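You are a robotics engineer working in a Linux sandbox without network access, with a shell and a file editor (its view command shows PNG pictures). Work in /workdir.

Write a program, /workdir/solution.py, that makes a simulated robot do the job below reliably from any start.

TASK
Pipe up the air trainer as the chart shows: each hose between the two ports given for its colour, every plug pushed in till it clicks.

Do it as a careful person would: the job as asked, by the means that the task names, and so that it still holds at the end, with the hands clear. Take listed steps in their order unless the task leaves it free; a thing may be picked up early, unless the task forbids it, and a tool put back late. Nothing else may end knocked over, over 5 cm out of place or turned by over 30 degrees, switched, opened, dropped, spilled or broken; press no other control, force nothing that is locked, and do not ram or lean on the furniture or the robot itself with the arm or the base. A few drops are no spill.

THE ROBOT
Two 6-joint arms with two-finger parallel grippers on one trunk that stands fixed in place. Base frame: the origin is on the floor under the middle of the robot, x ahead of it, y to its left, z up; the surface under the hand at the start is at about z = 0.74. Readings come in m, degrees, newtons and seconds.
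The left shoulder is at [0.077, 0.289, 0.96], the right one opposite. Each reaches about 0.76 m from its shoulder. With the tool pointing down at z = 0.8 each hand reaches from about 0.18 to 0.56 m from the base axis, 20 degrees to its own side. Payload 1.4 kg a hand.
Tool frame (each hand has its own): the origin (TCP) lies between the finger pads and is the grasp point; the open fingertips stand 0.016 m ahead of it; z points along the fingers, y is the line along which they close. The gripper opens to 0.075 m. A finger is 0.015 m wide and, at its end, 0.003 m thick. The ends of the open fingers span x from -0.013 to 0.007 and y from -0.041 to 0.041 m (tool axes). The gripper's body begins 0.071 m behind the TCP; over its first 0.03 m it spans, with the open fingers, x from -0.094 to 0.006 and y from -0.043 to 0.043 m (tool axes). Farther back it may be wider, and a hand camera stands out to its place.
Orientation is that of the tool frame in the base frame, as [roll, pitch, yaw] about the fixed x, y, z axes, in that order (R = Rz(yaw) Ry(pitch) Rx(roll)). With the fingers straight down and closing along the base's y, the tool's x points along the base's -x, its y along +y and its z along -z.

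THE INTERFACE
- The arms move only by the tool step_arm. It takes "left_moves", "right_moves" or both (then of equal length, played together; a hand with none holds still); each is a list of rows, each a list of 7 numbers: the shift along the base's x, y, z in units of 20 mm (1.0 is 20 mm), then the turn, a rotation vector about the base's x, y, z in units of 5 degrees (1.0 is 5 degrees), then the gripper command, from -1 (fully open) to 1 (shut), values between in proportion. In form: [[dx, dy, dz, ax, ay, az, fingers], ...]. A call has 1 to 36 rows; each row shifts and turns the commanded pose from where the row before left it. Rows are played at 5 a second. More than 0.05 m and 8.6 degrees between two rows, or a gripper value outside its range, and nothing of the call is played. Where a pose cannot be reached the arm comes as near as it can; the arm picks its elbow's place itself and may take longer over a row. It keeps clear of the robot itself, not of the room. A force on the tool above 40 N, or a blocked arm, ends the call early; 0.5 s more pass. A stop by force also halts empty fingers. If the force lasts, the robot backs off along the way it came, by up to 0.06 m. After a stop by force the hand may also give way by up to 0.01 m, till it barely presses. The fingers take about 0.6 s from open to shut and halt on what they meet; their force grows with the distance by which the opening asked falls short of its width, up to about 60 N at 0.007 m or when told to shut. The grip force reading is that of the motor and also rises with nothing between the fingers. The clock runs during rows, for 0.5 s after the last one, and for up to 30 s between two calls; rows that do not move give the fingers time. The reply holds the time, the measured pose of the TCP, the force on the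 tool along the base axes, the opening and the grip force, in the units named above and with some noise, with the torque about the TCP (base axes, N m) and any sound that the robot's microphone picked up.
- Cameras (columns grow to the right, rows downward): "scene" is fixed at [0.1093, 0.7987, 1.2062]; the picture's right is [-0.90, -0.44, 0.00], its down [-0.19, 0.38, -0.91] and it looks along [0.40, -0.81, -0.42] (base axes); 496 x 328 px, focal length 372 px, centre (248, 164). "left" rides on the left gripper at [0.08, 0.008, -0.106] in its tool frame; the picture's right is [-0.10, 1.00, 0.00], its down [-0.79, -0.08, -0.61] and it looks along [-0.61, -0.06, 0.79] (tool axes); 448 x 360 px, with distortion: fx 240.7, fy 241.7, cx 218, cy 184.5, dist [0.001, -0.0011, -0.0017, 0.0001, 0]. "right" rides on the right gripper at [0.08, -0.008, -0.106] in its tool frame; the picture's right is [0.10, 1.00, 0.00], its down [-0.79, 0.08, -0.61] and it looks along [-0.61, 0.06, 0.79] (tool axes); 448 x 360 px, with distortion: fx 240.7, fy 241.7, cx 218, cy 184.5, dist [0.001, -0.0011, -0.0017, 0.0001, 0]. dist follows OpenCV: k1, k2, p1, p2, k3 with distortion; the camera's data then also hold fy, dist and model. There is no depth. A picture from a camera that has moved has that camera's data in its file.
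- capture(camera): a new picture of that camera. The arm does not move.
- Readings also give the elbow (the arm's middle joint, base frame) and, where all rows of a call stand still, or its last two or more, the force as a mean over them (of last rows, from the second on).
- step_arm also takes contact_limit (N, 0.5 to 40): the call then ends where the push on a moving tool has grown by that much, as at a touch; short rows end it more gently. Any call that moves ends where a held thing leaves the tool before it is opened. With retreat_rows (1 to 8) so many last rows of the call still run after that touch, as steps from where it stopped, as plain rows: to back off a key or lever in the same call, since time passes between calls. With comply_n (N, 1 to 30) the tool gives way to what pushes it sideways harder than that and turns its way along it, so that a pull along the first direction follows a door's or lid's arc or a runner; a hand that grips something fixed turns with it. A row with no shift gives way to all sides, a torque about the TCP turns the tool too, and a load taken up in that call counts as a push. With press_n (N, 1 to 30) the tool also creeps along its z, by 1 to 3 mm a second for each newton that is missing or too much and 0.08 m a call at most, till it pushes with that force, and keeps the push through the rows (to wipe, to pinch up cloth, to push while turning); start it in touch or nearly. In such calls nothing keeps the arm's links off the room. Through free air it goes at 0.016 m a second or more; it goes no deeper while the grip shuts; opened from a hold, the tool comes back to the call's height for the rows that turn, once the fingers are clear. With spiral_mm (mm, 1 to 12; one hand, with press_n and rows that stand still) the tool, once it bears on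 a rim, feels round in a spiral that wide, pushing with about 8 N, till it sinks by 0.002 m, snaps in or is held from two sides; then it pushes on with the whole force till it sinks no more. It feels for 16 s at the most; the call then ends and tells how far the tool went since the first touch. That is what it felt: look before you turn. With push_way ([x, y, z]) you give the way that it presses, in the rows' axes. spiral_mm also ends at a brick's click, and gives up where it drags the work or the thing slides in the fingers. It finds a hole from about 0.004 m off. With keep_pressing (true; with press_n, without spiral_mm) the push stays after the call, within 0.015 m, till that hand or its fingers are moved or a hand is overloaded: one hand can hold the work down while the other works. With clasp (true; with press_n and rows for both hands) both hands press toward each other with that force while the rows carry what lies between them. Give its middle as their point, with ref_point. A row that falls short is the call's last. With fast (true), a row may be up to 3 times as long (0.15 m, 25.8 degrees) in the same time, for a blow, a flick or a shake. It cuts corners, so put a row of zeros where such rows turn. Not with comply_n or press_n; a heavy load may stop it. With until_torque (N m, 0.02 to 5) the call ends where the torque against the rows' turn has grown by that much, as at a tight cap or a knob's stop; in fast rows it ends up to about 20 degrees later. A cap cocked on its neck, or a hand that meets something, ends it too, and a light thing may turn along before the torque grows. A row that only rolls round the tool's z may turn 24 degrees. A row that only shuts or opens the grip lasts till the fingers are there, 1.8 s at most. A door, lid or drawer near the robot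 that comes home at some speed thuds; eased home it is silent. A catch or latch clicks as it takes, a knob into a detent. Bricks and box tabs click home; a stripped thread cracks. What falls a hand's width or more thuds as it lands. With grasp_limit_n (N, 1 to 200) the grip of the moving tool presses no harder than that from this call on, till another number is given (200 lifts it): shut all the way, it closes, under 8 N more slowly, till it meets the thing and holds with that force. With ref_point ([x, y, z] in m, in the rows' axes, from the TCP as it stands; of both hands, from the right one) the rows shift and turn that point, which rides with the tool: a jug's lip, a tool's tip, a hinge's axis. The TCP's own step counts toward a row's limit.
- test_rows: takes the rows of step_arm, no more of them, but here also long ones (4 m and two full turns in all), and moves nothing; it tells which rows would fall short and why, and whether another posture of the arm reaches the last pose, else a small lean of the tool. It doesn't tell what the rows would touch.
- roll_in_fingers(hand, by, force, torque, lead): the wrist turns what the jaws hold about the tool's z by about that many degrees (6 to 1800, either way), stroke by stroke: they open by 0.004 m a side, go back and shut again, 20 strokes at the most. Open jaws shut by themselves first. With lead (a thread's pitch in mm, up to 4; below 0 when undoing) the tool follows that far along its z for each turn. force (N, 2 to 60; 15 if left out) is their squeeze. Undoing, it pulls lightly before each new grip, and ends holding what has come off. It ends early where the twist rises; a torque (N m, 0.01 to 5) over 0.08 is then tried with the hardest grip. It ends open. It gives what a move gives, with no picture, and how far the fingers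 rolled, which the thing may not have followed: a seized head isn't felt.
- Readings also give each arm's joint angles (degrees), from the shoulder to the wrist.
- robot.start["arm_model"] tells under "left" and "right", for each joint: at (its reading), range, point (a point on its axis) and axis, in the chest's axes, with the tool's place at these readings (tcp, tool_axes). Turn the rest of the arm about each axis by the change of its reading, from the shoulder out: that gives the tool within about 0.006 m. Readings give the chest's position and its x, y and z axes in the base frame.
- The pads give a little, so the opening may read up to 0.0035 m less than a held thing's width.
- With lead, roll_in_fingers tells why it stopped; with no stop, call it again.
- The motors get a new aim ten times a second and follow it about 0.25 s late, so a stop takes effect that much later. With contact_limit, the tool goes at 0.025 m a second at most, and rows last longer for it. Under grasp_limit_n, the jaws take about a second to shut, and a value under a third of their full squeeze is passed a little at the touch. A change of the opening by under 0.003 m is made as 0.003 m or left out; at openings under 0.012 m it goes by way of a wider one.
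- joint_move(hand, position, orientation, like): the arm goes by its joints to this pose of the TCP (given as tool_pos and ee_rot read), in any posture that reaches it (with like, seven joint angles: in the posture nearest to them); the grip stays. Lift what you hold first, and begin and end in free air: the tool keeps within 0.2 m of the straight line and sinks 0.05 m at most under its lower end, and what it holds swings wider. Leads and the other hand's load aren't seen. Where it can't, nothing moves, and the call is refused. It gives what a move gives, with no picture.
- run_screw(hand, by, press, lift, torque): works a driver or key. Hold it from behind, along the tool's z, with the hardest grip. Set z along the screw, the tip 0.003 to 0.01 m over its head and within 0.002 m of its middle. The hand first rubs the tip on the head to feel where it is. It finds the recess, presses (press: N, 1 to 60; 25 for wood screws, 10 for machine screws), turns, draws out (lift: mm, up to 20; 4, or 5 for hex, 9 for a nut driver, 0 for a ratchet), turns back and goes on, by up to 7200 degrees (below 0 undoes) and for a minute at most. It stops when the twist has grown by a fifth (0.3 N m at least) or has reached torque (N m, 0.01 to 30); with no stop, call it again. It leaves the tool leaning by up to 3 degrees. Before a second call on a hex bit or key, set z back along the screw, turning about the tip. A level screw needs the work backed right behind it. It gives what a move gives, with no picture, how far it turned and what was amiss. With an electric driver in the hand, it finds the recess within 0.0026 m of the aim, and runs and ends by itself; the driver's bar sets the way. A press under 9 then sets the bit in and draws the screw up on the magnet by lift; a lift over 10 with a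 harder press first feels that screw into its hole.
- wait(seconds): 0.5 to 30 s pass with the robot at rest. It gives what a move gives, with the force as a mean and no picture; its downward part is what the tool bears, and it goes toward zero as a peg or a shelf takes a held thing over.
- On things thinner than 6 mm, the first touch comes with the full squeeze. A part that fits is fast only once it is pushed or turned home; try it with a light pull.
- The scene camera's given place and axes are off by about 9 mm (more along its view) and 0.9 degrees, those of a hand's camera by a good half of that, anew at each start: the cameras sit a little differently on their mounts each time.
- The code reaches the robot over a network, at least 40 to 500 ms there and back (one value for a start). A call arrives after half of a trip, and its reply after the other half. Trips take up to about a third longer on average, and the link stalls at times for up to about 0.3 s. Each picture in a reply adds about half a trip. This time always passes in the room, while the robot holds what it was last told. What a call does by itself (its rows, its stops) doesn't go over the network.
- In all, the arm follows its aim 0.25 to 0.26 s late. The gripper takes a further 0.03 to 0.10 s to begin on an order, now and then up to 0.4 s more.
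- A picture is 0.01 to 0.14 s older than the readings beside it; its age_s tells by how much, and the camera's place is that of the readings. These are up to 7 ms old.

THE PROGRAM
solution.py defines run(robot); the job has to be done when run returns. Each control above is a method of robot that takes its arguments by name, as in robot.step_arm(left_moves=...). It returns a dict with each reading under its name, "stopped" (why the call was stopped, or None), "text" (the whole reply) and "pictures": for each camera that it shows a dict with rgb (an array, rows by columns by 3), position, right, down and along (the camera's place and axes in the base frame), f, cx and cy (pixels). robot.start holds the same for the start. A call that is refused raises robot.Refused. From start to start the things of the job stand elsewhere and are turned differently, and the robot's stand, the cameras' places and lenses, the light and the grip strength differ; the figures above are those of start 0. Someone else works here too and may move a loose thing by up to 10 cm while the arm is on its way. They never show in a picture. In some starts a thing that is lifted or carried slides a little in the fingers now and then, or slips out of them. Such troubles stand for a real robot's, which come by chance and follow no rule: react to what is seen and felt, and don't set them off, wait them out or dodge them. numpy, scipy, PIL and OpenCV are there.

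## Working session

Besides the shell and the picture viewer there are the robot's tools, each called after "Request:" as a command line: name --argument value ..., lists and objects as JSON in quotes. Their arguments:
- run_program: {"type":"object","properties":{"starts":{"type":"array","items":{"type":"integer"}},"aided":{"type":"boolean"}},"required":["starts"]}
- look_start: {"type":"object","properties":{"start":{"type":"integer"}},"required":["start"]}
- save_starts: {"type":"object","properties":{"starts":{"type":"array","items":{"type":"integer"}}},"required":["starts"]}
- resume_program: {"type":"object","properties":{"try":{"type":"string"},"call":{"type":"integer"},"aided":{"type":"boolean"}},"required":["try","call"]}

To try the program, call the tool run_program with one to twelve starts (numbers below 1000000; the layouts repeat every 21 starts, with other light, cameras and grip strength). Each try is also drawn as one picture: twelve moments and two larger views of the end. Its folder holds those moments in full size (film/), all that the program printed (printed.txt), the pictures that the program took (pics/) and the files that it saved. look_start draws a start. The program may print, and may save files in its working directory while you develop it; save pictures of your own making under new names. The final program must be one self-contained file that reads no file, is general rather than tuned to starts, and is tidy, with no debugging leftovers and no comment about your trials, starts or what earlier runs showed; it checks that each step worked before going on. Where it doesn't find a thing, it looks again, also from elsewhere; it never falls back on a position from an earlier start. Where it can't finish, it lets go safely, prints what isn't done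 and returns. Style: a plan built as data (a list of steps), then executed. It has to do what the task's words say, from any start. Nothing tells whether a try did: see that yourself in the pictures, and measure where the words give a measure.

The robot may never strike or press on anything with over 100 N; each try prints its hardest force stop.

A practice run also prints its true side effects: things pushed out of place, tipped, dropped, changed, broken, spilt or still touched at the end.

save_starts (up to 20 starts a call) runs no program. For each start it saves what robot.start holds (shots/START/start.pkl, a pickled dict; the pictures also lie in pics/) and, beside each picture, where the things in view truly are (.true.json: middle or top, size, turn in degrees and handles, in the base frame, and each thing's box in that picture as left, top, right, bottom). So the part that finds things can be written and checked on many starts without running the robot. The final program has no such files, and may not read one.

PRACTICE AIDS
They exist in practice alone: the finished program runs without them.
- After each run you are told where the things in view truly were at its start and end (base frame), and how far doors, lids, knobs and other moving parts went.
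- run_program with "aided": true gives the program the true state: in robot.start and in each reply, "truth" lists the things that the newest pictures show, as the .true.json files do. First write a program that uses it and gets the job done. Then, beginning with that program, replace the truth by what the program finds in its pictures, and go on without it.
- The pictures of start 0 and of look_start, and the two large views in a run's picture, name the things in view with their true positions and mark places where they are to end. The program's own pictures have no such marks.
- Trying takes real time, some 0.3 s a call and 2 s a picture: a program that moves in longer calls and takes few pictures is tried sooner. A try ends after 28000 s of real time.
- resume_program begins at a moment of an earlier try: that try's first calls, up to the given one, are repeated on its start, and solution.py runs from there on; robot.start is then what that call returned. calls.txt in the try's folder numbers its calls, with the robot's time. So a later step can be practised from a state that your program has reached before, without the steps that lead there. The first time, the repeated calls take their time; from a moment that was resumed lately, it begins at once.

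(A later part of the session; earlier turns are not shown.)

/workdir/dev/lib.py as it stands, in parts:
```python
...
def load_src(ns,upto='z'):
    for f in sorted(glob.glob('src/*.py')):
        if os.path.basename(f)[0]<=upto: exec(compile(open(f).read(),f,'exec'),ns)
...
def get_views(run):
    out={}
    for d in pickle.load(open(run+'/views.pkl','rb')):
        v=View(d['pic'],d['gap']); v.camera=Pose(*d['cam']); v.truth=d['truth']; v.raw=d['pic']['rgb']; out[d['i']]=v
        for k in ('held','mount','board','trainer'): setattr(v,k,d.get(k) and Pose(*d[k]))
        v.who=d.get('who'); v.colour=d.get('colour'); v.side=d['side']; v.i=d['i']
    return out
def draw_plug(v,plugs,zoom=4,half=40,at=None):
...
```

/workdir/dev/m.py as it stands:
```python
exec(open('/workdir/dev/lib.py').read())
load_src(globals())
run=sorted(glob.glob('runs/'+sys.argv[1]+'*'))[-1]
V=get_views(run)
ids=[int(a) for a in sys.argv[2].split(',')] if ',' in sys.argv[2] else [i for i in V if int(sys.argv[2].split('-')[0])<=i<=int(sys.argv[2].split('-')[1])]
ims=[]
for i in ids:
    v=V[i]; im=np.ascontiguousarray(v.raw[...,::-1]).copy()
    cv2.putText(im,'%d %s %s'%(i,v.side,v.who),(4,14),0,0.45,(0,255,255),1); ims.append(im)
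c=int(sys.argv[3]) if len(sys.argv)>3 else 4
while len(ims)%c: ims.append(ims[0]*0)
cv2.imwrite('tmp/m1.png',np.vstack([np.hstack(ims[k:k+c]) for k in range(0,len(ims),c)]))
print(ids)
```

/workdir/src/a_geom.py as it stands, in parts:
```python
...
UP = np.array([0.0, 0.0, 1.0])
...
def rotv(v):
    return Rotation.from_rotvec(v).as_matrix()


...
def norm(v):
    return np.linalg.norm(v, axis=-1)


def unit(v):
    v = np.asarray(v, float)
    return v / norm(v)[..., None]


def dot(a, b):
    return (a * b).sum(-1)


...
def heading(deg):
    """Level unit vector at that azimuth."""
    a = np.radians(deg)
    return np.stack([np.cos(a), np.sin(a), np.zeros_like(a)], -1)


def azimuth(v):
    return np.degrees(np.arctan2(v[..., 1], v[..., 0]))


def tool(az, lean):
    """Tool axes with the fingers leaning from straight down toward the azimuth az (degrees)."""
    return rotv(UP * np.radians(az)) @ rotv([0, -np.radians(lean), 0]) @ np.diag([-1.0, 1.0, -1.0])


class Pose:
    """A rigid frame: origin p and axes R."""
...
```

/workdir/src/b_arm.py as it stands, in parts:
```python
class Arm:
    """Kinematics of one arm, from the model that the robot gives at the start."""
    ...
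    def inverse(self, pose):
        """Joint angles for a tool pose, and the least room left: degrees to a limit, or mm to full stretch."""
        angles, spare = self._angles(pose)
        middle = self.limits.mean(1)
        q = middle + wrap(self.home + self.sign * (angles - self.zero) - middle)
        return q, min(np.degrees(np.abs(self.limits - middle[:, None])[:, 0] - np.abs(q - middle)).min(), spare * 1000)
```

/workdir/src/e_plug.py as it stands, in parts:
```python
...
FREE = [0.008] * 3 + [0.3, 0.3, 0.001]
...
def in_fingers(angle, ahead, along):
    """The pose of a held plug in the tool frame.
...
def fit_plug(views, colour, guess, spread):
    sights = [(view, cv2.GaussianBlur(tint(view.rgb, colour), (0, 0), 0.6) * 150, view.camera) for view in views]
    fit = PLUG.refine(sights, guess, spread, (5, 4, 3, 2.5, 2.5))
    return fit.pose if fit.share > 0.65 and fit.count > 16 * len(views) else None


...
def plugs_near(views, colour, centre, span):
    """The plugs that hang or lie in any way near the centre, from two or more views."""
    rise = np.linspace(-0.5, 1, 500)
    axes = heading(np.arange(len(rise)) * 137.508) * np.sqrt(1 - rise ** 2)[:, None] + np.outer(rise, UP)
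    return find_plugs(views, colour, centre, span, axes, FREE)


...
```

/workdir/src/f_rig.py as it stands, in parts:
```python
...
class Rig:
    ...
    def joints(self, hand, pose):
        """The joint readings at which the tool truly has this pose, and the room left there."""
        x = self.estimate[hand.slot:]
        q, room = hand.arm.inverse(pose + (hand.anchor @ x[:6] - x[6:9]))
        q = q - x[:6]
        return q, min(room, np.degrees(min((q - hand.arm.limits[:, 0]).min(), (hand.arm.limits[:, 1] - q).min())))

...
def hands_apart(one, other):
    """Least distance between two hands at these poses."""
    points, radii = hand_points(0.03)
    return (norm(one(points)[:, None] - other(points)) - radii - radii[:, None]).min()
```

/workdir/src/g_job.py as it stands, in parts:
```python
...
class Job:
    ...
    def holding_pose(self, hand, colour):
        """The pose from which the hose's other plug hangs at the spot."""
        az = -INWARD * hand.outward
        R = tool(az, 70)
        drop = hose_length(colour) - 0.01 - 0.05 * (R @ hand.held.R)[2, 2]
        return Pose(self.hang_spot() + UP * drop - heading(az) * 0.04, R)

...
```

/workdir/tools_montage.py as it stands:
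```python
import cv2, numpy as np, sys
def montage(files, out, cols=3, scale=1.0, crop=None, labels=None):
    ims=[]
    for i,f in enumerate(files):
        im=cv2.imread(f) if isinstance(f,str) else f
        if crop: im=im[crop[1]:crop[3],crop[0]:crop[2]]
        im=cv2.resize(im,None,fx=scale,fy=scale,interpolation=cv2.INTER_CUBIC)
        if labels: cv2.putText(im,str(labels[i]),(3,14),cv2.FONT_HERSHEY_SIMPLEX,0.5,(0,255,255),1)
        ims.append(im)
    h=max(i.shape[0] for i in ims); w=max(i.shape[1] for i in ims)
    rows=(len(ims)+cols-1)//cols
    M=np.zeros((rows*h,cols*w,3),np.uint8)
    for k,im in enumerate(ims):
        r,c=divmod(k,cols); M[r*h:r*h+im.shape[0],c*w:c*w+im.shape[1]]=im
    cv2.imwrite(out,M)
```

```bash
cd /workdir && awk '$1>=61 && $1<=106' runs/018_start2/trace.txt | cut -c1-190; python3 dev/m.py 018_start2 61-106; python3 - <<'E'
import pickle
L=pickle.load(open('/workdir/runs/018_start2/log.pkl','rb'))
print(L[0][2]['arm_model']['left'])
E
```

```text
61 117s > insert left red main valve PILOT -52
62 117s   sight left 0.95 316 ok [-1.3, -1.2, -0.9] [ 0.   0.  -0.1] left [0.3, 0.2, 0.7] [ 0.3  0.1 -0.4]
65 122s < line_up [left red main valve PILOT] = P(-63 -126 106 az86 el79) L(580 21 837 t1 a65 g13.7) R(546 -118 901 t1 a51 g14.0) <579 23 834 t3> <545 -113 901 t1>
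66 122s   sight left 0.90 337 ok [0.1, -0.8, -0.1] [ 0.1  0.  -0.1] left [0.3, -0.1, 0.3] [ 0.1  0.  -0.3]
69 127s < line_up [left red main valve PILOT] = P(-66 -105 105 az85 el77) L(579 23 830 t0 a65 g13.7) R(546 -118 901 t1 a51 g14.0) <577 25 829 t4> <545 -113 901 t1>
70 128s      feel_in [574.1, 29.2, 837.6] F [-1.9, 0.7, 6.8] <578 24 827 t4> <545 -114 901 t1>
71 131s      feel_in [578.9, 27.5, 838.1] F [-5.0, 2.3, 2.6] <584 25 827 t3> <545 -114 900 t1>
72 135s      feel_in [582.5, 24.9, 837.7] F [-6.8, 2.1, 4.0] <588 22 827 t3> <545 -114 900 t1>
73 138s      feel_in [584.5, 24.9, 833.2] F [-6.8, 2.9, 3.8] <590 23 822 t4> <545 -114 900 t1>
73 138s < feel_in [left] = True L(590 18 823 t1 a65 g13.7) R(546 -118 900 t1 a51 g14.0) <590 23 822 t4> <545 -114 900 t1>
74 138s   sight left 0.90 333 ok [2.3, 0.5, 0.1] [0.  0.1 0. ] left [0.3, -0.2, -1.0] [-0.3  0.1  0.2]
74 138s < tip_offset [left main valve PILOT] = [11.2, 2.5, -4.4] L(592 20 823 t1 a65 g13.7) R(546 -118 900 t1 a51 g14.0) <590 23 822 t4> <545 -114 900 t1>
76 140s   sight left 0.93 288 ok [-2.2, -1.2, -1.0] [ 0.1 -0.1 -0.2] left [-0.4, -0.2, 1.4] [ 0.3 -0.1 -0.3]
78 144s < line_up [left red main valve PILOT] = P(-73 -109 97 az85 el78) L(576 24 836 t0 a65 g13.7) R(546 -118 900 t1 a51 g14.0) <574 25 835 t4> <545 -114 900 t1>
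79 144s   sight left 0.92 366 ok [-0.3, 0.3, 0.4] [ 0. -0. -0.] left [-0.0, 0.4, 0.6] [ 0.2  0.  -0.1]
82 149s < line_up [left red main valve PILOT] = P(-63 -107 110 az85 el78) L(578 24 832 t0 a65 g13.7) R(546 -118 900 t1 a51 g14.0) <576 25 832 t3> <545 -114 899 t1>
83 150s      feel_in [571.3, 31.1, 837.0] F [-2.2, 1.9, 5.0] <575 26 827 t4> <545 -114 899 t1>
84 154s      feel_in [575.9, 29.2, 837.2] F [-5.4, 2.8, 4.2] <581 25 827 t3> <545 -114 899 t1>
85 157s      feel_in [579.9, 27.0, 837.3] F [-6.9, 2.7, 4.0] <585 24 827 t3> <545 -114 899 t1>
86 160s      feel_in [583.1, 24.2, 837.1] F [-5.0, 2.4, 4.3] <589 21 827 t3> <545 -114 899 t1>
87 164s      feel_in [584.6, 24.9, 830.8] F [-7.6, 2.4, 3.9] <590 23 820 t4> <545 -114 899 t1>
87 164s < feel_in [left] = True L(590 19 820 t2 a65 g13.7) R(546 -118 900 t1 a51 g14.0) <590 23 820 t4> <545 -114 899 t1>
88 164s   sight left 0.90 338 ok [2.5, 0.9, 0.6] [0.  0.1 0.1] left [0.3, -0.3, -0.9] [-0.3  0.1  0.3]
88 164s < tip_offset [left main valve PILOT] = [11.7, 2.2, -6.1] L(593 20 821 t2 a65 g13.7) R(546 -118 900 t1 a51 g14.0) <590 23 820 t4> <545 -114 899 t1>
90 166s   sight left 0.94 292 ok [-2.0, -1.1, -0.7] [ 0.1 -0.1 -0.2] left [-0.5, -0.3, 1.1] [ 0.1 -0.1 -0.1]
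92 170s < line_up [left red main valve PILOT] = P(-74 -109 97 az84 el78) L(581 19 837 t0 a65 g13.7) R(546 -118 900 t1 a51 g14.0) <581 22 835 t4> <545 -114 899 t1>
93 170s   sight left 0.94 338 ok [1.5, -0.0, -0.1] [0.1 0.1 0.1] left [0.3, 0.2, -0.7] [-0.   0.1  0.1]
95 173s < line_up [left red main valve PILOT] = P(-67 -105 104 az85 el78) L(581 19 831 t0 a65 g13.7) R(546 -118 900 t1 a51 g14.0) <579 21 831 t3> <545 -114 899 t1>
96 175s      feel_in [575.6, 26.3, 837.0] F [-7.3, 3.0, 3.9] <579 21 827 t3> <545 -114 899 t1>
97 178s      feel_in [577.6, 23.8, 834.2] F [-6.9, 2.7, 1.8] <581 19 824 t3> <545 -115 899 t1>
97 178s < feel_in [left] = True L(583 17 824 t0 a65 g13.7) R(546 -118 900 t1 a51 g14.0) <581 19 824 t3> <545 -115 899 t1>
98 178s   sight left 0.93 370 ok [0.0, 1.0, 0.5] [-0.1  0.   0.1] left [-0.1, -0.3, -0.2] [-0.2 -0.   0.2]
98 178s < tip_offset [left main valve PILOT] = [1.6, -2.0, -2.7] L(583 17 825 t0 a65 g13.7) R(546 -118 900 t1 a51 g14.0) <581 19 824 t3> <545 -115 899 t1>
99 181s      push [576.5, 25.2, 831.9] F [-1.1, 0.2, 6.3] <580 19 823 t3> <545 -115 899 t1>
100 184s      push [574.0, 27.7, 825.0] F [2.6, -3.0, 14.5] <580 19 821 t3> <545 -115 899 t1>
101 185s      push [577.3, 26.8, 834.4] F [2.1, -2.0, 10.3] <580 19 825 t2> <545 -115 899 t1>
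101 185s < push [left] = False L(583 20 824 t2 a65 g13.7) R(546 -118 900 t1 a51 g14.0) <580 19 825 t2> <545 -115 899 t1>
106 194s < close_on [left red] = None L(581 19 819 t0 a29 g13.3) R(546 -118 900 t1 a51 g14.0) <577 23 825 t9> <545 -115 899 t1>
106 194s < steepen [left red main valve PILOT] = None L(581 19 819 t0 a29 g13.3) R(546 -118 900 t1 a51 g14.0) <577 23 825 t9> <545 -115 899 t1>
[62, 66, 74, 76, 79, 88, 90, 93, 98]
{'at': [29.95, 13.74, 0.0, 88.85, 76.99, 90.47, 29.32], 'range': [[-148.0, 173.0], [-88.0, 118.0], [0.0, 0.0], [2.0, 175.0], [-88.0, 88.0], [2.0, 178.0], [-118.0, 118.0]], 'point': [[0.06, 0.3, -0.0409], [0.0773, 0.29, 0.0], [0.0773, 0.29, 0.0], [0.1316, 0.2587, 0.2565], [0.3501, 0.1328, 0.2616], [0.3849, 0.1128, 0.1879], [0.351, 0.1327, 0.1523]], 'axis': [[0.0, 0.0, -1.0], [0.4992, 0.8665, 0.0], [0.0, 0.0, 0.0], [0.4992, 0.8665, 0.0], [0.4992, 0.8665, 0.0], [0.8664, -0.4992, 0.0075], [-0.0106, -0.0033, 0.9999]], 'slides': [False, False, False, False, False, False, False], 'tcp': [0.3084, 0.1336, 0.0209], 'tool_axes': [[-0.9999, 0.011, -0.0105], [0.0109, 0.9999, 0.0034], [0.0106, 0.0033, -0.9999]]}
```

View /workdir/tmp/m1.png

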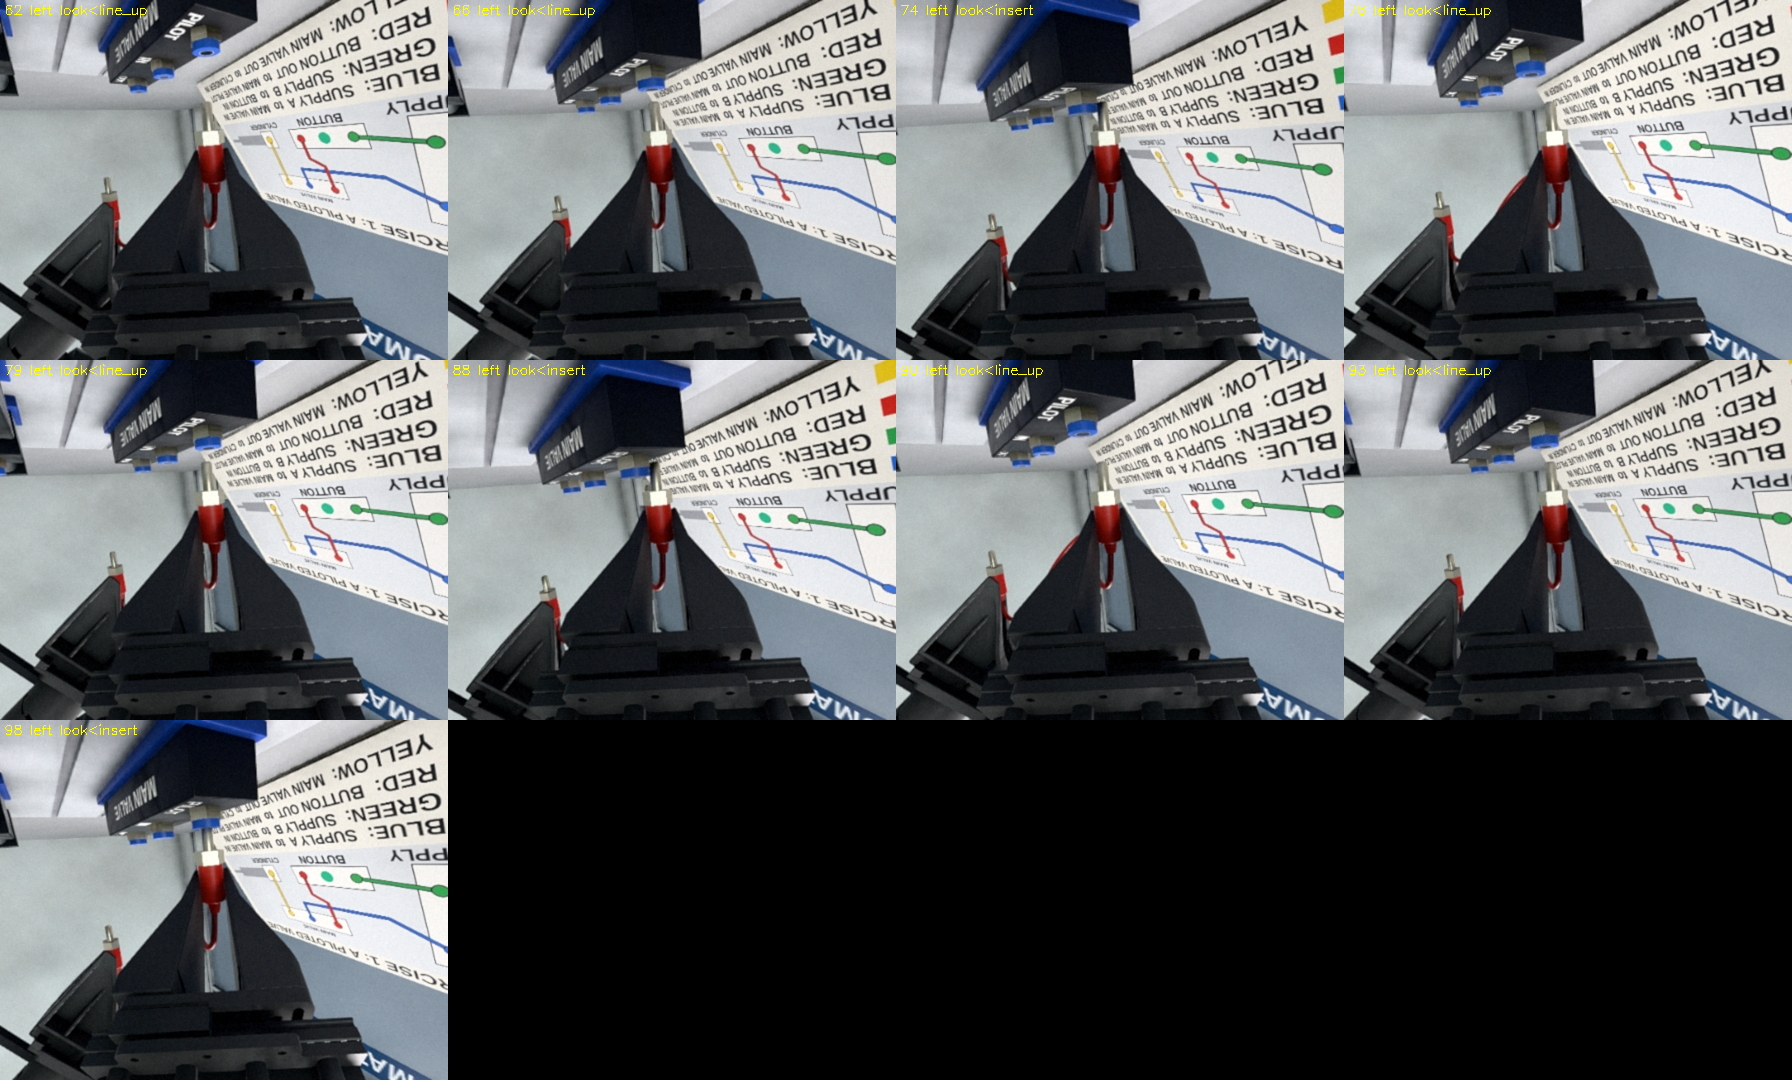

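```bash
cd /workdir && cat dev/t_plan.py | head -12; cat > dev/t2.py <<'E'
exec(open('/workdir/dev/lib.py').read()); load_src(globals(),'g')
class R: pass
r=R(); r.start=pickle.load(open('shots/0/start.pkl','rb'))
job=Job(r); rig=job.rig
L,Rt=job.hands
Rt.held=in_fingers(85,0.008,0.032)
for x in (0.37,):
  for z in (0.885,):
    spot=np.array([x,0,z])
    hp=job.holding_pose(Rt,'green')
    print('spot',spot,'holder',hp.p, rig.joints(Rt,hp)[1])
    for lean,d in ((55,0.1),(60,0.1),(65,0.085),(70,0.07),(75,0.07),(65,0.06)):
        print(lean,d,end=': ')
        for az in range(10,111,10):
            Rr=tool(-az,lean); pose=Pose(spot-Rr@[0.018,0,d],Rr)
            print('%d:%3.0f/%3.0f'%(az,rig.joints(L,pose)[1],hands_apart(pose,hp)*1e3),end=' ')
        print()
E
python3 dev/t2.py
```

```text
exec(open('/workdir/dev/lib.py').read()); load_src(globals())
import types
s=pickle.load(open('shots/0/start.pkl','rb'))
job=Job(types.SimpleNamespace(start=s)); rig=job.rig
print(in_fingers(52,.009,.037).p, angle_of(in_fingers(52,.009,.037)), squeezed(in_fingers(52,.009,.037)).p, upright(in_fingers(52,.009,.037),[0,0,0],0).p)
for y0 in (-0.05,0.0,0.05,0.1):
    job.rig.estimate[1]=y0; job.seated={}
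    print('y0',y0)
    for colour,ports in CHART.items():
        for h in job.hands: h.held=in_fingers(52,.009,.037)
        for k,(port,side) in enumerate(ports.items()):
            h=job.hands[side=='right']; o=job.other(h); t=time.time()
spot [0.37  0.    0.885] holder [ 0.34537354 -0.03152043  1.08228992] 51.099118666062346
55 0.1: 10: 46/ 20 20: 44/ 27 30: 39/ 35 40: 37/ 44 50: 37/ 52 60: 40/ 58 70: 45/ 63 80: 45/ 69 90: 38/ 73 100: 34/ 78 110: 17/ 82 
60 0.1: 10: 42/ 35 20: 37/ 42 30: 32/ 51 40: 29/ 61 50: 30/ 69 60: 33/ 74 70: 38/ 79 80: 40/ 85 90: 32/ 90 100: 29/ 94 110: 15/ 98 
65 0.085: 10: 38/ 48 20: 31/ 53 30: 26/ 60 40: 23/ 68 50: 24/ 74 60: 27/ 79 70: 33/ 84 80: 36/ 89 90: 28/ 95 100: 24/ 99 110: 18/103 
70 0.07: 10: 34/ 59 20: 27/ 63 30: 22/ 69 40: 19/ 75 50: 19/ 79 60: 22/ 84 70: 28/ 89 80: 34/ 94 90: 24/ 99 100: 19/103 110: 17/107 
75 0.07: 10: 30/ 71 20: 22/ 76 30: 16/ 83 40: 14/ 89 50: 14/ 94 60: 17/ 98 70: 23/103 80: 30/108 90: 20/113 100: 14/117 110:  8/121 
65 0.06: 10: 40/ 48 20: 33/ 50 30: 28/ 53 40: 26/ 56 50: 27/ 60 60: 29/ 65 70: 34/ 69 80: 39/ 73 90: 30/ 78 100: 25/ 82 110: 23/ 86 
```

```bash
cd /workdir && cat > dev/t3.py <<'E'
exec(open('/workdir/dev/lib.py').read()); load_src(globals(),'f')
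ims=[]
for run,ids in (('runs/018_start1',(80,84,90)),('runs/018_start2',(62,74,98)),('runs/018_start3',(69,80))):
    V=get_views(run)
    for i in ids:
        if i not in V: print(run,i,list(V)); continue
        v=V[i]; im=cv2.resize(np.ascontiguousarray(v.raw[130:290,30:190,::-1]),None,fx=3,fy=3,interpolation=cv2.INTER_CUBIC); ims.append(im)
while len(ims)%4: ims.append(ims[0]*0)
cv2.imwrite('tmp/m1.png',np.vstack([np.hstack(ims[k:k+4]) for k in range(0,len(ims),4)]))
E
python3 dev/t3.py
```

```text
(no output)
```

View /workdir/tmp/m1.png

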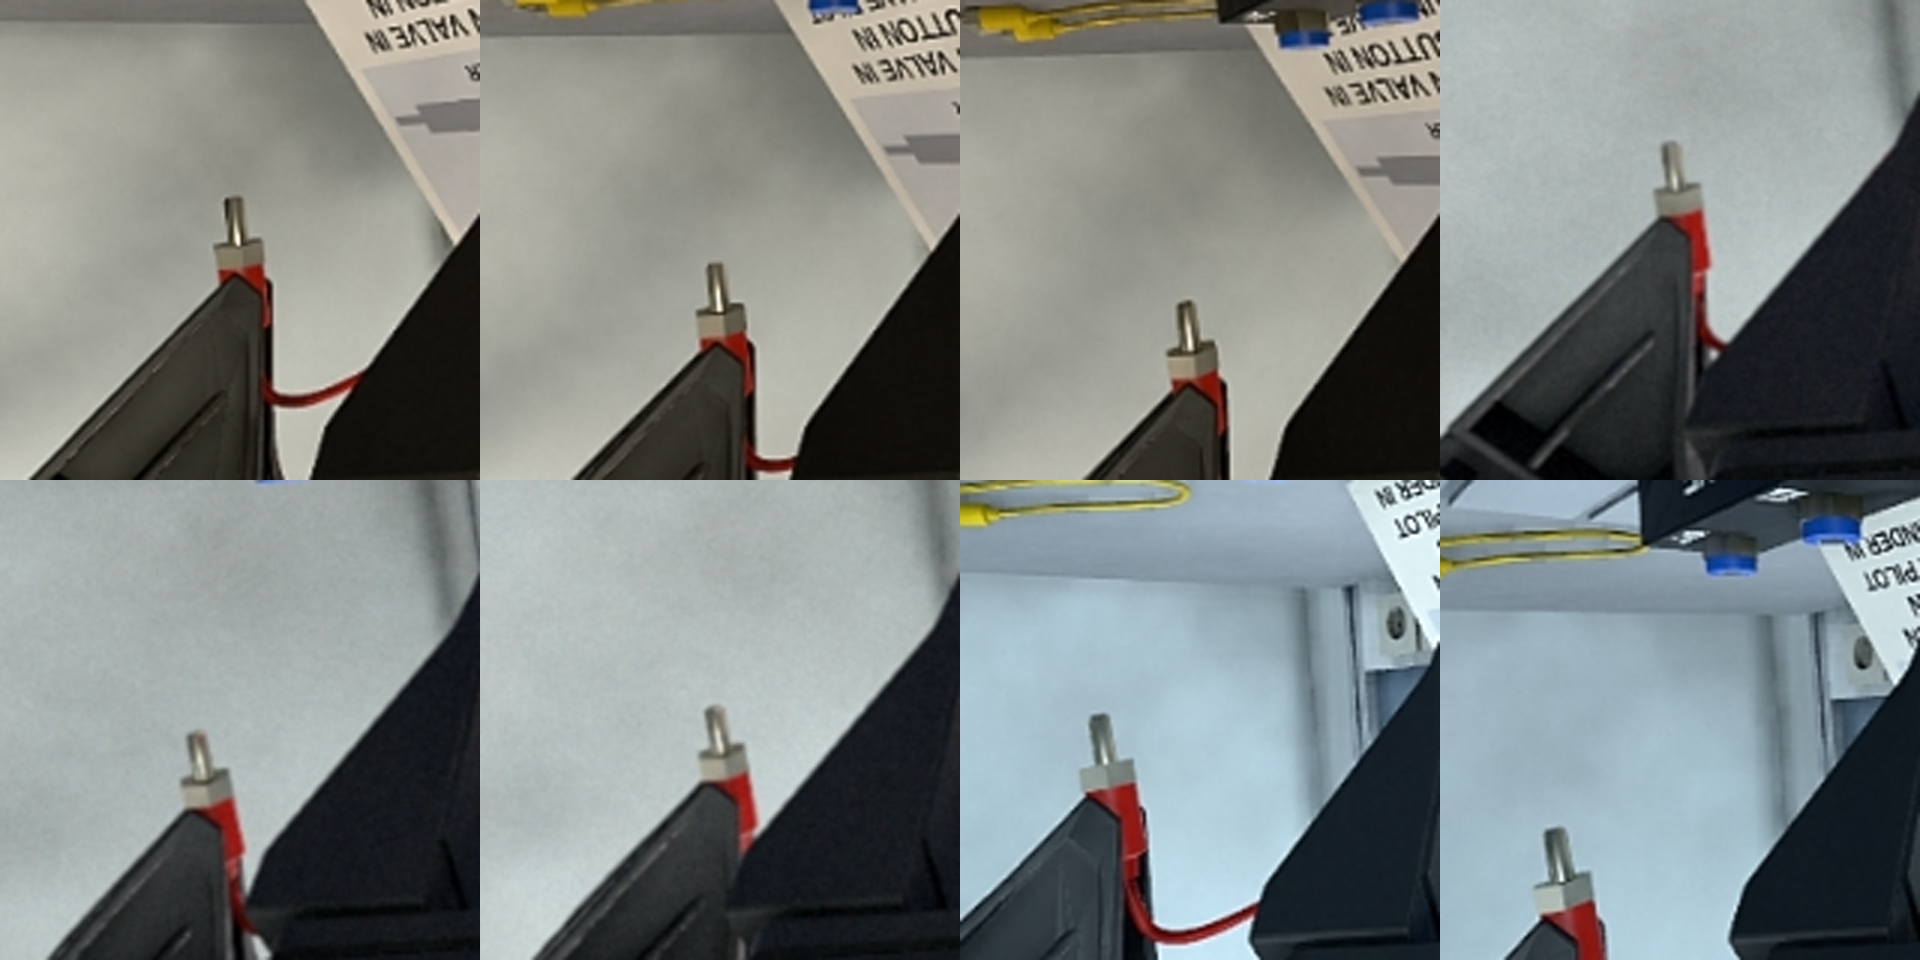

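```bash
cd /workdir && cat > dev/t4.py <<'E'
exec(open('/workdir/dev/lib.py').read()); load_src(globals(),'f')
def aims(run):
    L=pickle.load(open(run+'/log.pkl','rb')); rd=lambda r,s:Pose(r[s+'_tool_pos'],Rotation.from_euler('xyz',r[s+'_ee_rot'],degrees=True).as_matrix())
    A={s:rd(L[0][2],s) for s in ('left','right')}; out={}
    for i,(n,kw,r) in enumerate(L):
        if n!='step_arm': continue
        for s in A:
            if s+'_moves' not in kw: continue
            P=P0=A[s]
            for row in kw[s+'_moves']: P=Pose(P.p+np.array(row[:3])*0.02,rotv(np.radians(np.array(row[3:6])*5))@P.R)
            if r['stopped']:
                if "row's line" in r['text']: l=unit(P.p-P0.p); P=P+l*dot(rd(r,s).p-P.p,l)
                else: P=rd(r,s)
            A[s]=P; out[i]=(s,P,rd(r,s),r)
    return L,out
if __name__=='__main__':
  for run,rng in (('runs/018_start2',(63,101)),('runs/018_start2',(126,138)),('runs/018_start1',(81,93)),('runs/018_start1',(107,120)),('runs/018_start3',(70,83))):
    L,out=aims(run); print(run)
    for i in range(rng[0],rng[1]+1):
        if i not in out: continue
        s,P,Rd,r=out[i]; az=azimuth(Rd.R[:,2]); B=np.c_[heading(az),heading(az+90),UP]
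        arm=Arm(L[0][2],s)
        t=min((t for t in r['truth'] if t['name']=='red hose plug'),key=lambda t:norm(np.array(t['centre'])-Rd.p))
        print(i,len(L[i][1][s+'_moves']),'aim-read f,l,u',((P.p-Rd.p)@B*1e3).round(1),'dq',np.degrees(arm.inverse(P)[0]-arm.inverse(Rd)[0]).round(2),'truth-read',((t['centre']-Rd.p)@B*1e3).round(1))
E
python3 dev/t4.py
```

```text
runs/018_start2
63 3 aim-read f,l,u [1.6 0.3 1.6] dq [-0.08  0.17 -0.2  -0.49 -0.66 -0.61] truth-read [  5.5   3.8 -19.7]
64 2 aim-read f,l,u [0.2 0.6 0.9] dq [-0.08 -0.04 -0.23  0.37 -0.33 -0.77] truth-read [  4.4   4.7 -20.3]
65 2 aim-read f,l,u [-1.1 -0.  -0.2] dq [-0.02 -0.18 -0.25  1.13 -0.03 -0.5 ] truth-read [  5.3   4.5 -20.7]
67 2 aim-read f,l,u [-1.4 -0.2 -3.1] dq [ 0.03  0.13 -0.01  0.56  0.22 -0.26] truth-read [  5.1   5.2 -19.4]
68 2 aim-read f,l,u [-0.3  1.8 -1.7] dq [-0.11  0.25 -0.17  0.08  0.25 -0.04] truth-read [  4.3   6.4 -19. ]
69 2 aim-read f,l,u [ 0.4  1.4 -1.4] dq [-0.07  0.32 -0.02 -0.53  0.16  0.17] truth-read [  4.6   4.7 -20.1]
70 2 aim-read f,l,u [-3.2  0.1 -6.5] dq [-0.03  0.29  0.06  0.96  0.51  0.11] truth-read [  5.3   4.5 -18.6]
71 12 aim-read f,l,u [-4.4 -2.4 -9. ] dq [-0.06  0.38 -0.37  2.43 -0.25  0.14] truth-read [  4.3   7.3 -19.3]
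72 12 aim-read f,l,u [ -5.6  -3.6 -10.4] dq [-0.04  0.33  0.03  2.2  -0.34  0.22] truth-read [  4.9   7.3 -18.9]
73 12 aim-read f,l,u [-3.9 -5.2 -7.7] dq [-0.04  0.32 -0.14  1.88 -1.15  0.46] truth-read [  4.2   7.9 -19.4]
75 3 aim-read f,l,u [-0.1 -1.1  3.4] dq [-0.09 -0.4  -0.36  1.05 -0.65  0.06] truth-read [  4.7   3.6 -21.3]
77 3 aim-read f,l,u [ 2.1 -0.4  6.7] dq [-0.12 -0.41 -0.16 -0.38 -0.92  0.12] truth-read [  4.2   3.5 -21.3]
78 2 aim-read f,l,u [2.3 0.  6.1] dq [-0.03 -0.34 -0.13 -0.53 -0.45  0.19] truth-read [  4.9   3.4 -20.9]
80 2 aim-read f,l,u [ 0.9  0.3 -0.6] dq [ 0.01  0.28  0.02 -0.69  0.03  0.22] truth-read [  5.    4.4 -19.9]
81 2 aim-read f,l,u [1.5 2.  0.2] dq [-0.05  0.31 -0.33 -0.37  0.26  0.21] truth-read [  4.9   5.  -19.4]
82 2 aim-read f,l,u [ 0.3  1.9 -0.6] dq [-0.    0.16 -0.13 -0.12  0.62  0.26] truth-read [  5.2   4.  -19. ]
83 2 aim-read f,l,u [-1.5  1.3 -5.2] dq [-0.    0.43 -0.07  0.37  0.75  0.25] truth-read [  4.8   4.3 -18.7]
84 12 aim-read f,l,u [-2.8 -1.  -7.4] dq [-0.06  0.46 -0.59  2.11 -0.01  0.22] truth-read [  5.2   6.  -19.1]
85 12 aim-read f,l,u [-3.9 -2.6 -9.4] dq [-0.04  0.51 -0.24  1.87 -0.31  0.32] truth-read [  4.4   6.8 -19.2]
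86 12 aim-read f,l,u [ -5.   -3.3 -11.1] dq [-0.02  0.5  -0.26  2.44 -0.25  0.38] truth-read [  5.1   7.4 -19.1]
87 12 aim-read f,l,u [-2.5 -5.1 -6.5] dq [-0.08  0.45 -0.29  1.42 -1.41  0.8 ] truth-read [  3.9   7.7 -19.7]
89 3 aim-read f,l,u [ 1.  -0.6  3.2] dq [-0.07 -0.17 -0.85  1.41 -0.61  0.13] truth-read [  5.3   3.7 -21.7]
91 3 aim-read f,l,u [3.1 0.1 5.8] dq [-0.04 -0.15 -0.27 -0.7  -0.56  0.41] truth-read [  3.4   6.6 -21. ]
92 2 aim-read f,l,u [2.6 0.4 4.8] dq [-0.08 -0.05 -0.11 -1.03 -0.52  0.5 ] truth-read [  4.2   7.2 -21.3]
94 2 aim-read f,l,u [2.5 0.6 0.8] dq [-0.12  0.5  -0.35 -0.92 -0.53  0.55] truth-read [  4.2   6.8 -19.7]
95 2 aim-read f,l,u [2.2 0.4 0.7] dq [-0.1   0.4  -0.47 -0.39 -0.55  0.34] truth-read [  4.1   6.2 -19.7]
96 2 aim-read f,l,u [-0.  -0.6 -3.8] dq [-0.04  0.54 -0.4   0.41 -0.26  0.36] truth-read [  4.8   6.3 -19.1]
97 12 aim-read f,l,u [-0.1 -0.5 -2.9] dq [-0.09  0.4  -0.63  1.02 -0.38  0.33] truth-read [  4.4   6.8 -19.4]
99 6 aim-read f,l,u [-16.5  -6.8 -27.9] dq [-0.12  0.88 -0.42  7.07  0.15  0.17] truth-read [  5.8   5.8 -16.9]
100 7 aim-read f,l,u [-36.5 -14.4 -50.9] dq [-0.24  1.44  0.47 11.75  0.63  0.35] truth-read [  9.3   6.  -11.8]
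101 4 aim-read f,l,u [-2.6 -1.7 -9.7] dq [-0.26  1.01 -0.29  0.7  -1.12  0.06] truth-read [  6.8   4.2 -17.5]
runs/018_start2
127 3 aim-read f,l,u [ 5.1 -0.7  2.4] dq [ 0.11  0.31  0.14 -2.06  0.28 -0.29] truth-read [  8.8  -2.4 -16.8]
129 2 aim-read f,l,u [3.8 0.6 2. ] dq [ 0.28  0.18  0.26 -1.79  0.45 -0.12] truth-read [  9.3  -2.9 -17. ]
130 2 aim-read f,l,u [ 3.9 -0.3  3.4] dq [ 0.14  0.01  0.08 -1.38  0.37 -0.05] truth-read [  8.5  -4.4 -17.4]
131 2 aim-read f,l,u [ 3.9 -0.5  4.2] dq [ 0.11 -0.09 -0.14 -0.91  0.37  0.08] truth-read [  8.5  -3.7 -17.9]
132 2 aim-read f,l,u [ 0.6 -0.9 -0.5] dq [ 0.03  0.16 -0.03 -0.26  0.41  0.1 ] truth-read [  8.7  -4.5 -16.4]
133 12 aim-read f,l,u [ 1.9 -1.5 -0.2] dq [ 0.17  0.28 -0.05 -0.69  0.96  0.03] truth-read [  8.9  -4.3 -16.3]
134 12 aim-read f,l,u [ 4.4 -1.5 -0.9] dq [ 0.25  0.72 -0.08 -1.73  1.1   0.08] truth-read [  8.4  -4.2 -15.2]
136 6 aim-read f,l,u [-19.5   1.6 -19.2] dq [0.23 0.42 0.51 4.7  1.   0.14] truth-read [ 10.5  -4.  -14.8]
137 6 aim-read f,l,u [-44.2   3.7 -38.2] dq [ 0.13  0.86  0.88 10.57  1.03  0.2 ] truth-read [ 12.6  -5.4 -10.8]
138 3 aim-read f,l,u [-3.3  0.  -4.5] dq [0.11 0.21 0.45 0.   0.49 0.19] truth-read [  9.3  -5.3 -15.3]
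runs/018_start1
81 3 aim-read f,l,u [6.  0.8 0.4] dq [ 0.1   0.98 -1.19 -0.48 -0.74  0.2 ] truth-read [  9.1  -1.9 -11.4]
82 2 aim-read f,l,u [ 3.9 -1.1 -1.6] dq [ 0.17  0.8  -0.65 -0.43 -0.59  0.3 ] truth-read [  9.4  -2.3 -11. ]
83 2 aim-read f,l,u [ 4.2 -0.2 -0.4] dq [ 0.18  0.68 -0.75 -0.34 -0.28  0.47] truth-read [  8.3  -1.8 -11.7]
85 2 aim-read f,l,u [ 4.6  0.1 -1.3] dq [ 0.23  0.88 -1.04 -0.09 -0.09  0.51] truth-read [  8.6  -2.  -11.1]
86 2 aim-read f,l,u [ 3.6 -1.2 -2.5] dq [ 0.33  0.78 -0.76 -0.02  0.14  0.64] truth-read [  8.5  -2.2 -11.4]
87 2 aim-read f,l,u [ 4.5 -0.1 -1.3] dq [ 0.34  0.8  -1.01  0.03  0.31  0.77] truth-read [  9.1  -1.3 -12. ]
88 2 aim-read f,l,u [ 0.8 -0.8 -5.6] dq [ 0.24  0.85 -0.62  0.48  0.57  0.7 ] truth-read [  8.2  -0.8 -10.8]
89 12 aim-read f,l,u [ 0.8 -2.1 -3.8] dq [ 0.05  0.8  -1.13  1.46 -0.44  0.77] truth-read [  7.8  -0.6 -11.2]
91 6 aim-read f,l,u [-15.2  -9.  -20.4] dq [ 0.16  0.76 -0.1   5.42  1.47  0.51] truth-read [ 9.9 -1.7 -9.4]
92 6 aim-read f,l,u [-33.  -16.1 -36.3] dq [-0.2   1.42 -0.57 11.24  2.18  1.01] truth-read [12.3 -2.1 -7.4]
93 3 aim-read f,l,u [-2.2 -1.1 -4.7] dq [-0.18  0.57 -0.88  1.92 -0.21  1.  ] truth-read [ 10.1  -3.2 -12.1]
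runs/018_start1
107 3 aim-read f,l,u [0.2 1.8 0.6] dq [ 0.04 -0.16  0.52 -0.88 -0.58 -0.42] truth-read [  5.1  -1.9 -18.2]
108 2 aim-read f,l,u [0.4 1.8 2.9] dq [-0.02 -0.44  0.5  -0.73 -0.81 -0.42] truth-read [  5.9  -2.7 -19.1]
109 2 aim-read f,l,u [-0.1  1.1  4.3] dq [ 0.05 -0.7   0.6  -0.6  -0.31 -0.39] truth-read [  5.1  -2.1 -19.1]
111 2 aim-read f,l,u [2.1 0.3 5.9] dq [ 0.03 -0.54  0.06 -0.43 -0.03 -0.3 ] truth-read [  5.5  -1.4 -18.9]
112 2 aim-read f,l,u [-0.9  0.6  2.1] dq [ 0.13 -0.47  0.45 -0.22  0.16 -0.27] truth-read [  5.4  -2.1 -18.4]
113 2 aim-read f,l,u [-0.6  0.4  1.9] dq [ 0.18 -0.35  0.26 -0.07  0.4  -0.17] truth-read [  5.9  -2.7 -18.9]
114 2 aim-read f,l,u [-1.  -0.9 -1.9] dq [ 0.03  0.13  0.03  0.16  0.35 -0.18] truth-read [  6.2  -4.1 -17.4]
115 12 aim-read f,l,u [-0.4  0.6 -2.2] dq [ 0.19  0.31 -0.28  0.4   0.4  -0.13] truth-read [  5.8  -3.1 -16.9]
116 12 aim-read f,l,u [-1.6 -0.5 -1.2] dq [ 0.11  0.03 -0.2   0.8   0.5  -0.11] truth-read [  6.5  -3.1 -17.1]
118 6 aim-read f,l,u [-20.8  -0.9 -18.8] dq [-0.02  0.38 -0.01  5.89 -0.13 -0.07] truth-read [  7.4  -2.5 -16.1]
119 6 aim-read f,l,u [-44.5  -1.4 -38. ] dq [ 0.04  0.91  0.74 10.66 -0.15 -0.08] truth-read [  9.9  -2.1 -11.3]
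120 3 aim-read f,l,u [-2.8  0.  -4.8] dq [ 0.    0.38 -0.4   1.33 -0.06 -0.06] truth-read [  6.4  -2.9 -16.2]
runs/018_start3
70 3 aim-read f,l,u [ 0.4 -1.5 -0.9] dq [ 0.32 -0.05  0.42 -0.62  0.9   1.08] truth-read [ 6.6 -5.7 -3.9]
71 2 aim-read f,l,u [ 1.  -1.7  0.6] dq [ 0.27 -0.05  0.07 -0.27  0.6   0.86] truth-read [ 6.5 -6.  -4.4]
72 2 aim-read f,l,u [-0.4 -2.8 -0.3] dq [ 0.32 -0.1   0.16  0.09  0.43  0.63] truth-read [ 6.7 -6.3 -3.8]
74 2 aim-read f,l,u [ 0.7 -3.7 -1.1] dq [ 0.38  0.15 -0.07 -0.    0.19  0.4 ] truth-read [ 6.5 -7.6 -3.6]
75 2 aim-read f,l,u [ 0.9 -3.3 -0. ] dq [ 0.31  0.03  0.01 -0.14 -0.01  0.24] truth-read [ 7.2 -6.3 -3.8]
76 2 aim-read f,l,u [-1.1 -3.3 -1.4] dq [ 0.23 -0.17  0.6  -0.29 -0.19  0.08] truth-read [ 6.4 -6.8 -3.3]
77 2 aim-read f,l,u [-3.4 -3.1 -5.3] dq [ 0.21  0.13  0.5   0.29 -0.02  0.02] truth-read [ 7.5 -6.  -3.1]
78 12 aim-read f,l,u [-3.7 -3.6 -5.1] dq [ 0.28  0.29 -0.16  1.29  0.12  0.2 ] truth-read [ 6.9 -6.9 -3.1]
79 12 aim-read f,l,u [-1.4 -3.3 -5.1] dq [ 0.23  0.45 -0.05  0.33 -0.11  0.27] truth-read [ 6.8 -6.  -3.3]
81 6 aim-read f,l,u [-19.3  -5.8 -18.2] dq [0.41 0.37 0.55 4.6  1.16 0.27] truth-read [ 8.6 -8.2 -2.4]
82 6 aim-read f,l,u [-40.9  -7.3 -35.6] dq [0.23 1.2  0.45 9.76 1.86 0.09] truth-read [10.8 -6.9  1.7]
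83 3 aim-read f,l,u [-3.4 -1.1 -5. ] dq [ 0.33  0.01  0.67  0.09  1.12 -0.02] truth-read [ 7.4 -8.  -3.4]
```

```bash
cd /workdir && cat > dev/t5.py <<'E'
exec(open('/workdir/dev/lib.py').read()); load_src(globals(),'f')
ims=[]
for run,groups in (('runs/018_start0',[(39,41,43)]),('runs/018_start1',[(41,43,45),(59,61),(69,71,73)]),('runs/018_start2',[(39,41,43),(53,55,57)]),('runs/018_start3',[(44,46,48),(59,61,63)])):
    V=get_views(run)
    for g in groups:
        vs=[V[i] for i in g]
        t=min((t for t in vs[0].truth if t['name']=='red hose plug'),key=lambda t:t['centre'][2])
        f=plugs_near(vs[:2],'red',np.array([0.37,0,0.885]),(0.08,0.08,0.07))
        d=lambda p:p and ((p([0,0,.025])-t['centre'])*1e3).round(1).tolist()+[np.degrees(np.arccos(p.R[2,2])).round(1),azimuth(p.R[:,2]).round()]
        f3=f and fit_plug(vs,'red',f[0],FREE)
        print(run,g,t['tilt'],[d(p) for p in f],d(f3))
        p=f3 or (f and f[0])
        row=[draw_plug(v,[p] if p else [],4,35,at=np.array(t['centre'])) for v in vs]
        while len(row)<3: row.append(row[0]*0)
        ims.append(np.hstack(row))
cv2.imwrite('tmp/m1.png',np.vstack([np.hstack(ims[k:k+2]) for k in range(0,len(ims),2)]))
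E
python3 dev/t5.py
```

```text
runs/018_start0 (39, 41, 43) 7 [[1.6, -0.3, 1.7, np.float64(8.0), np.float64(77.0)]] [1.7, -0.6, 1.6, np.float64(9.2), np.float64(84.0)]
runs/018_start1 (41, 43, 45) 13 [[0.9, 2.2, 0.3, np.float64(14.7), np.float64(0.0)]] [0.6, 2.2, -0.0, np.float64(16.2), np.float64(-5.0)]
runs/018_start1 (59, 61) 28 [[2.2, 1.1, 1.2, np.float64(29.3), np.float64(-67.0)]] [2.2, 1.1, 1.2, np.float64(29.5), np.float64(-68.0)]
runs/018_start1 (69, 71, 73) 28 [[1.3, 1.2, 0.5, np.float64(28.0), np.float64(-58.0)]] [1.7, 1.4, 0.5, np.float64(28.4), np.float64(-65.0)]
runs/018_start2 (39, 41, 43) 20 [[2.7, 0.5, 1.9, np.float64(15.5), np.float64(-39.0)]] [2.8, 0.7, 1.9, np.float64(16.2), np.float64(-42.0)]
runs/018_start2 (53, 55, 57) 21 [[2.3, -0.3, 1.4, np.float64(21.7), np.float64(-29.0)]] [2.4, -0.3, 1.4, np.float64(21.8), np.float64(-29.0)]
runs/018_start3 (44, 46, 48) 6 [[1.6, -0.0, 1.7, np.float64(7.3), np.float64(35.0)]] [1.6, -0.2, 1.7, np.float64(7.8), np.float64(46.0)]
runs/018_start3 (59, 61, 63) 27 [[3.1, -6.0, 8.3, np.float64(29.1), np.float64(-58.0)]] [3.5, -5.7, 8.3, np.float64(29.8), np.float64(-61.0)]
```

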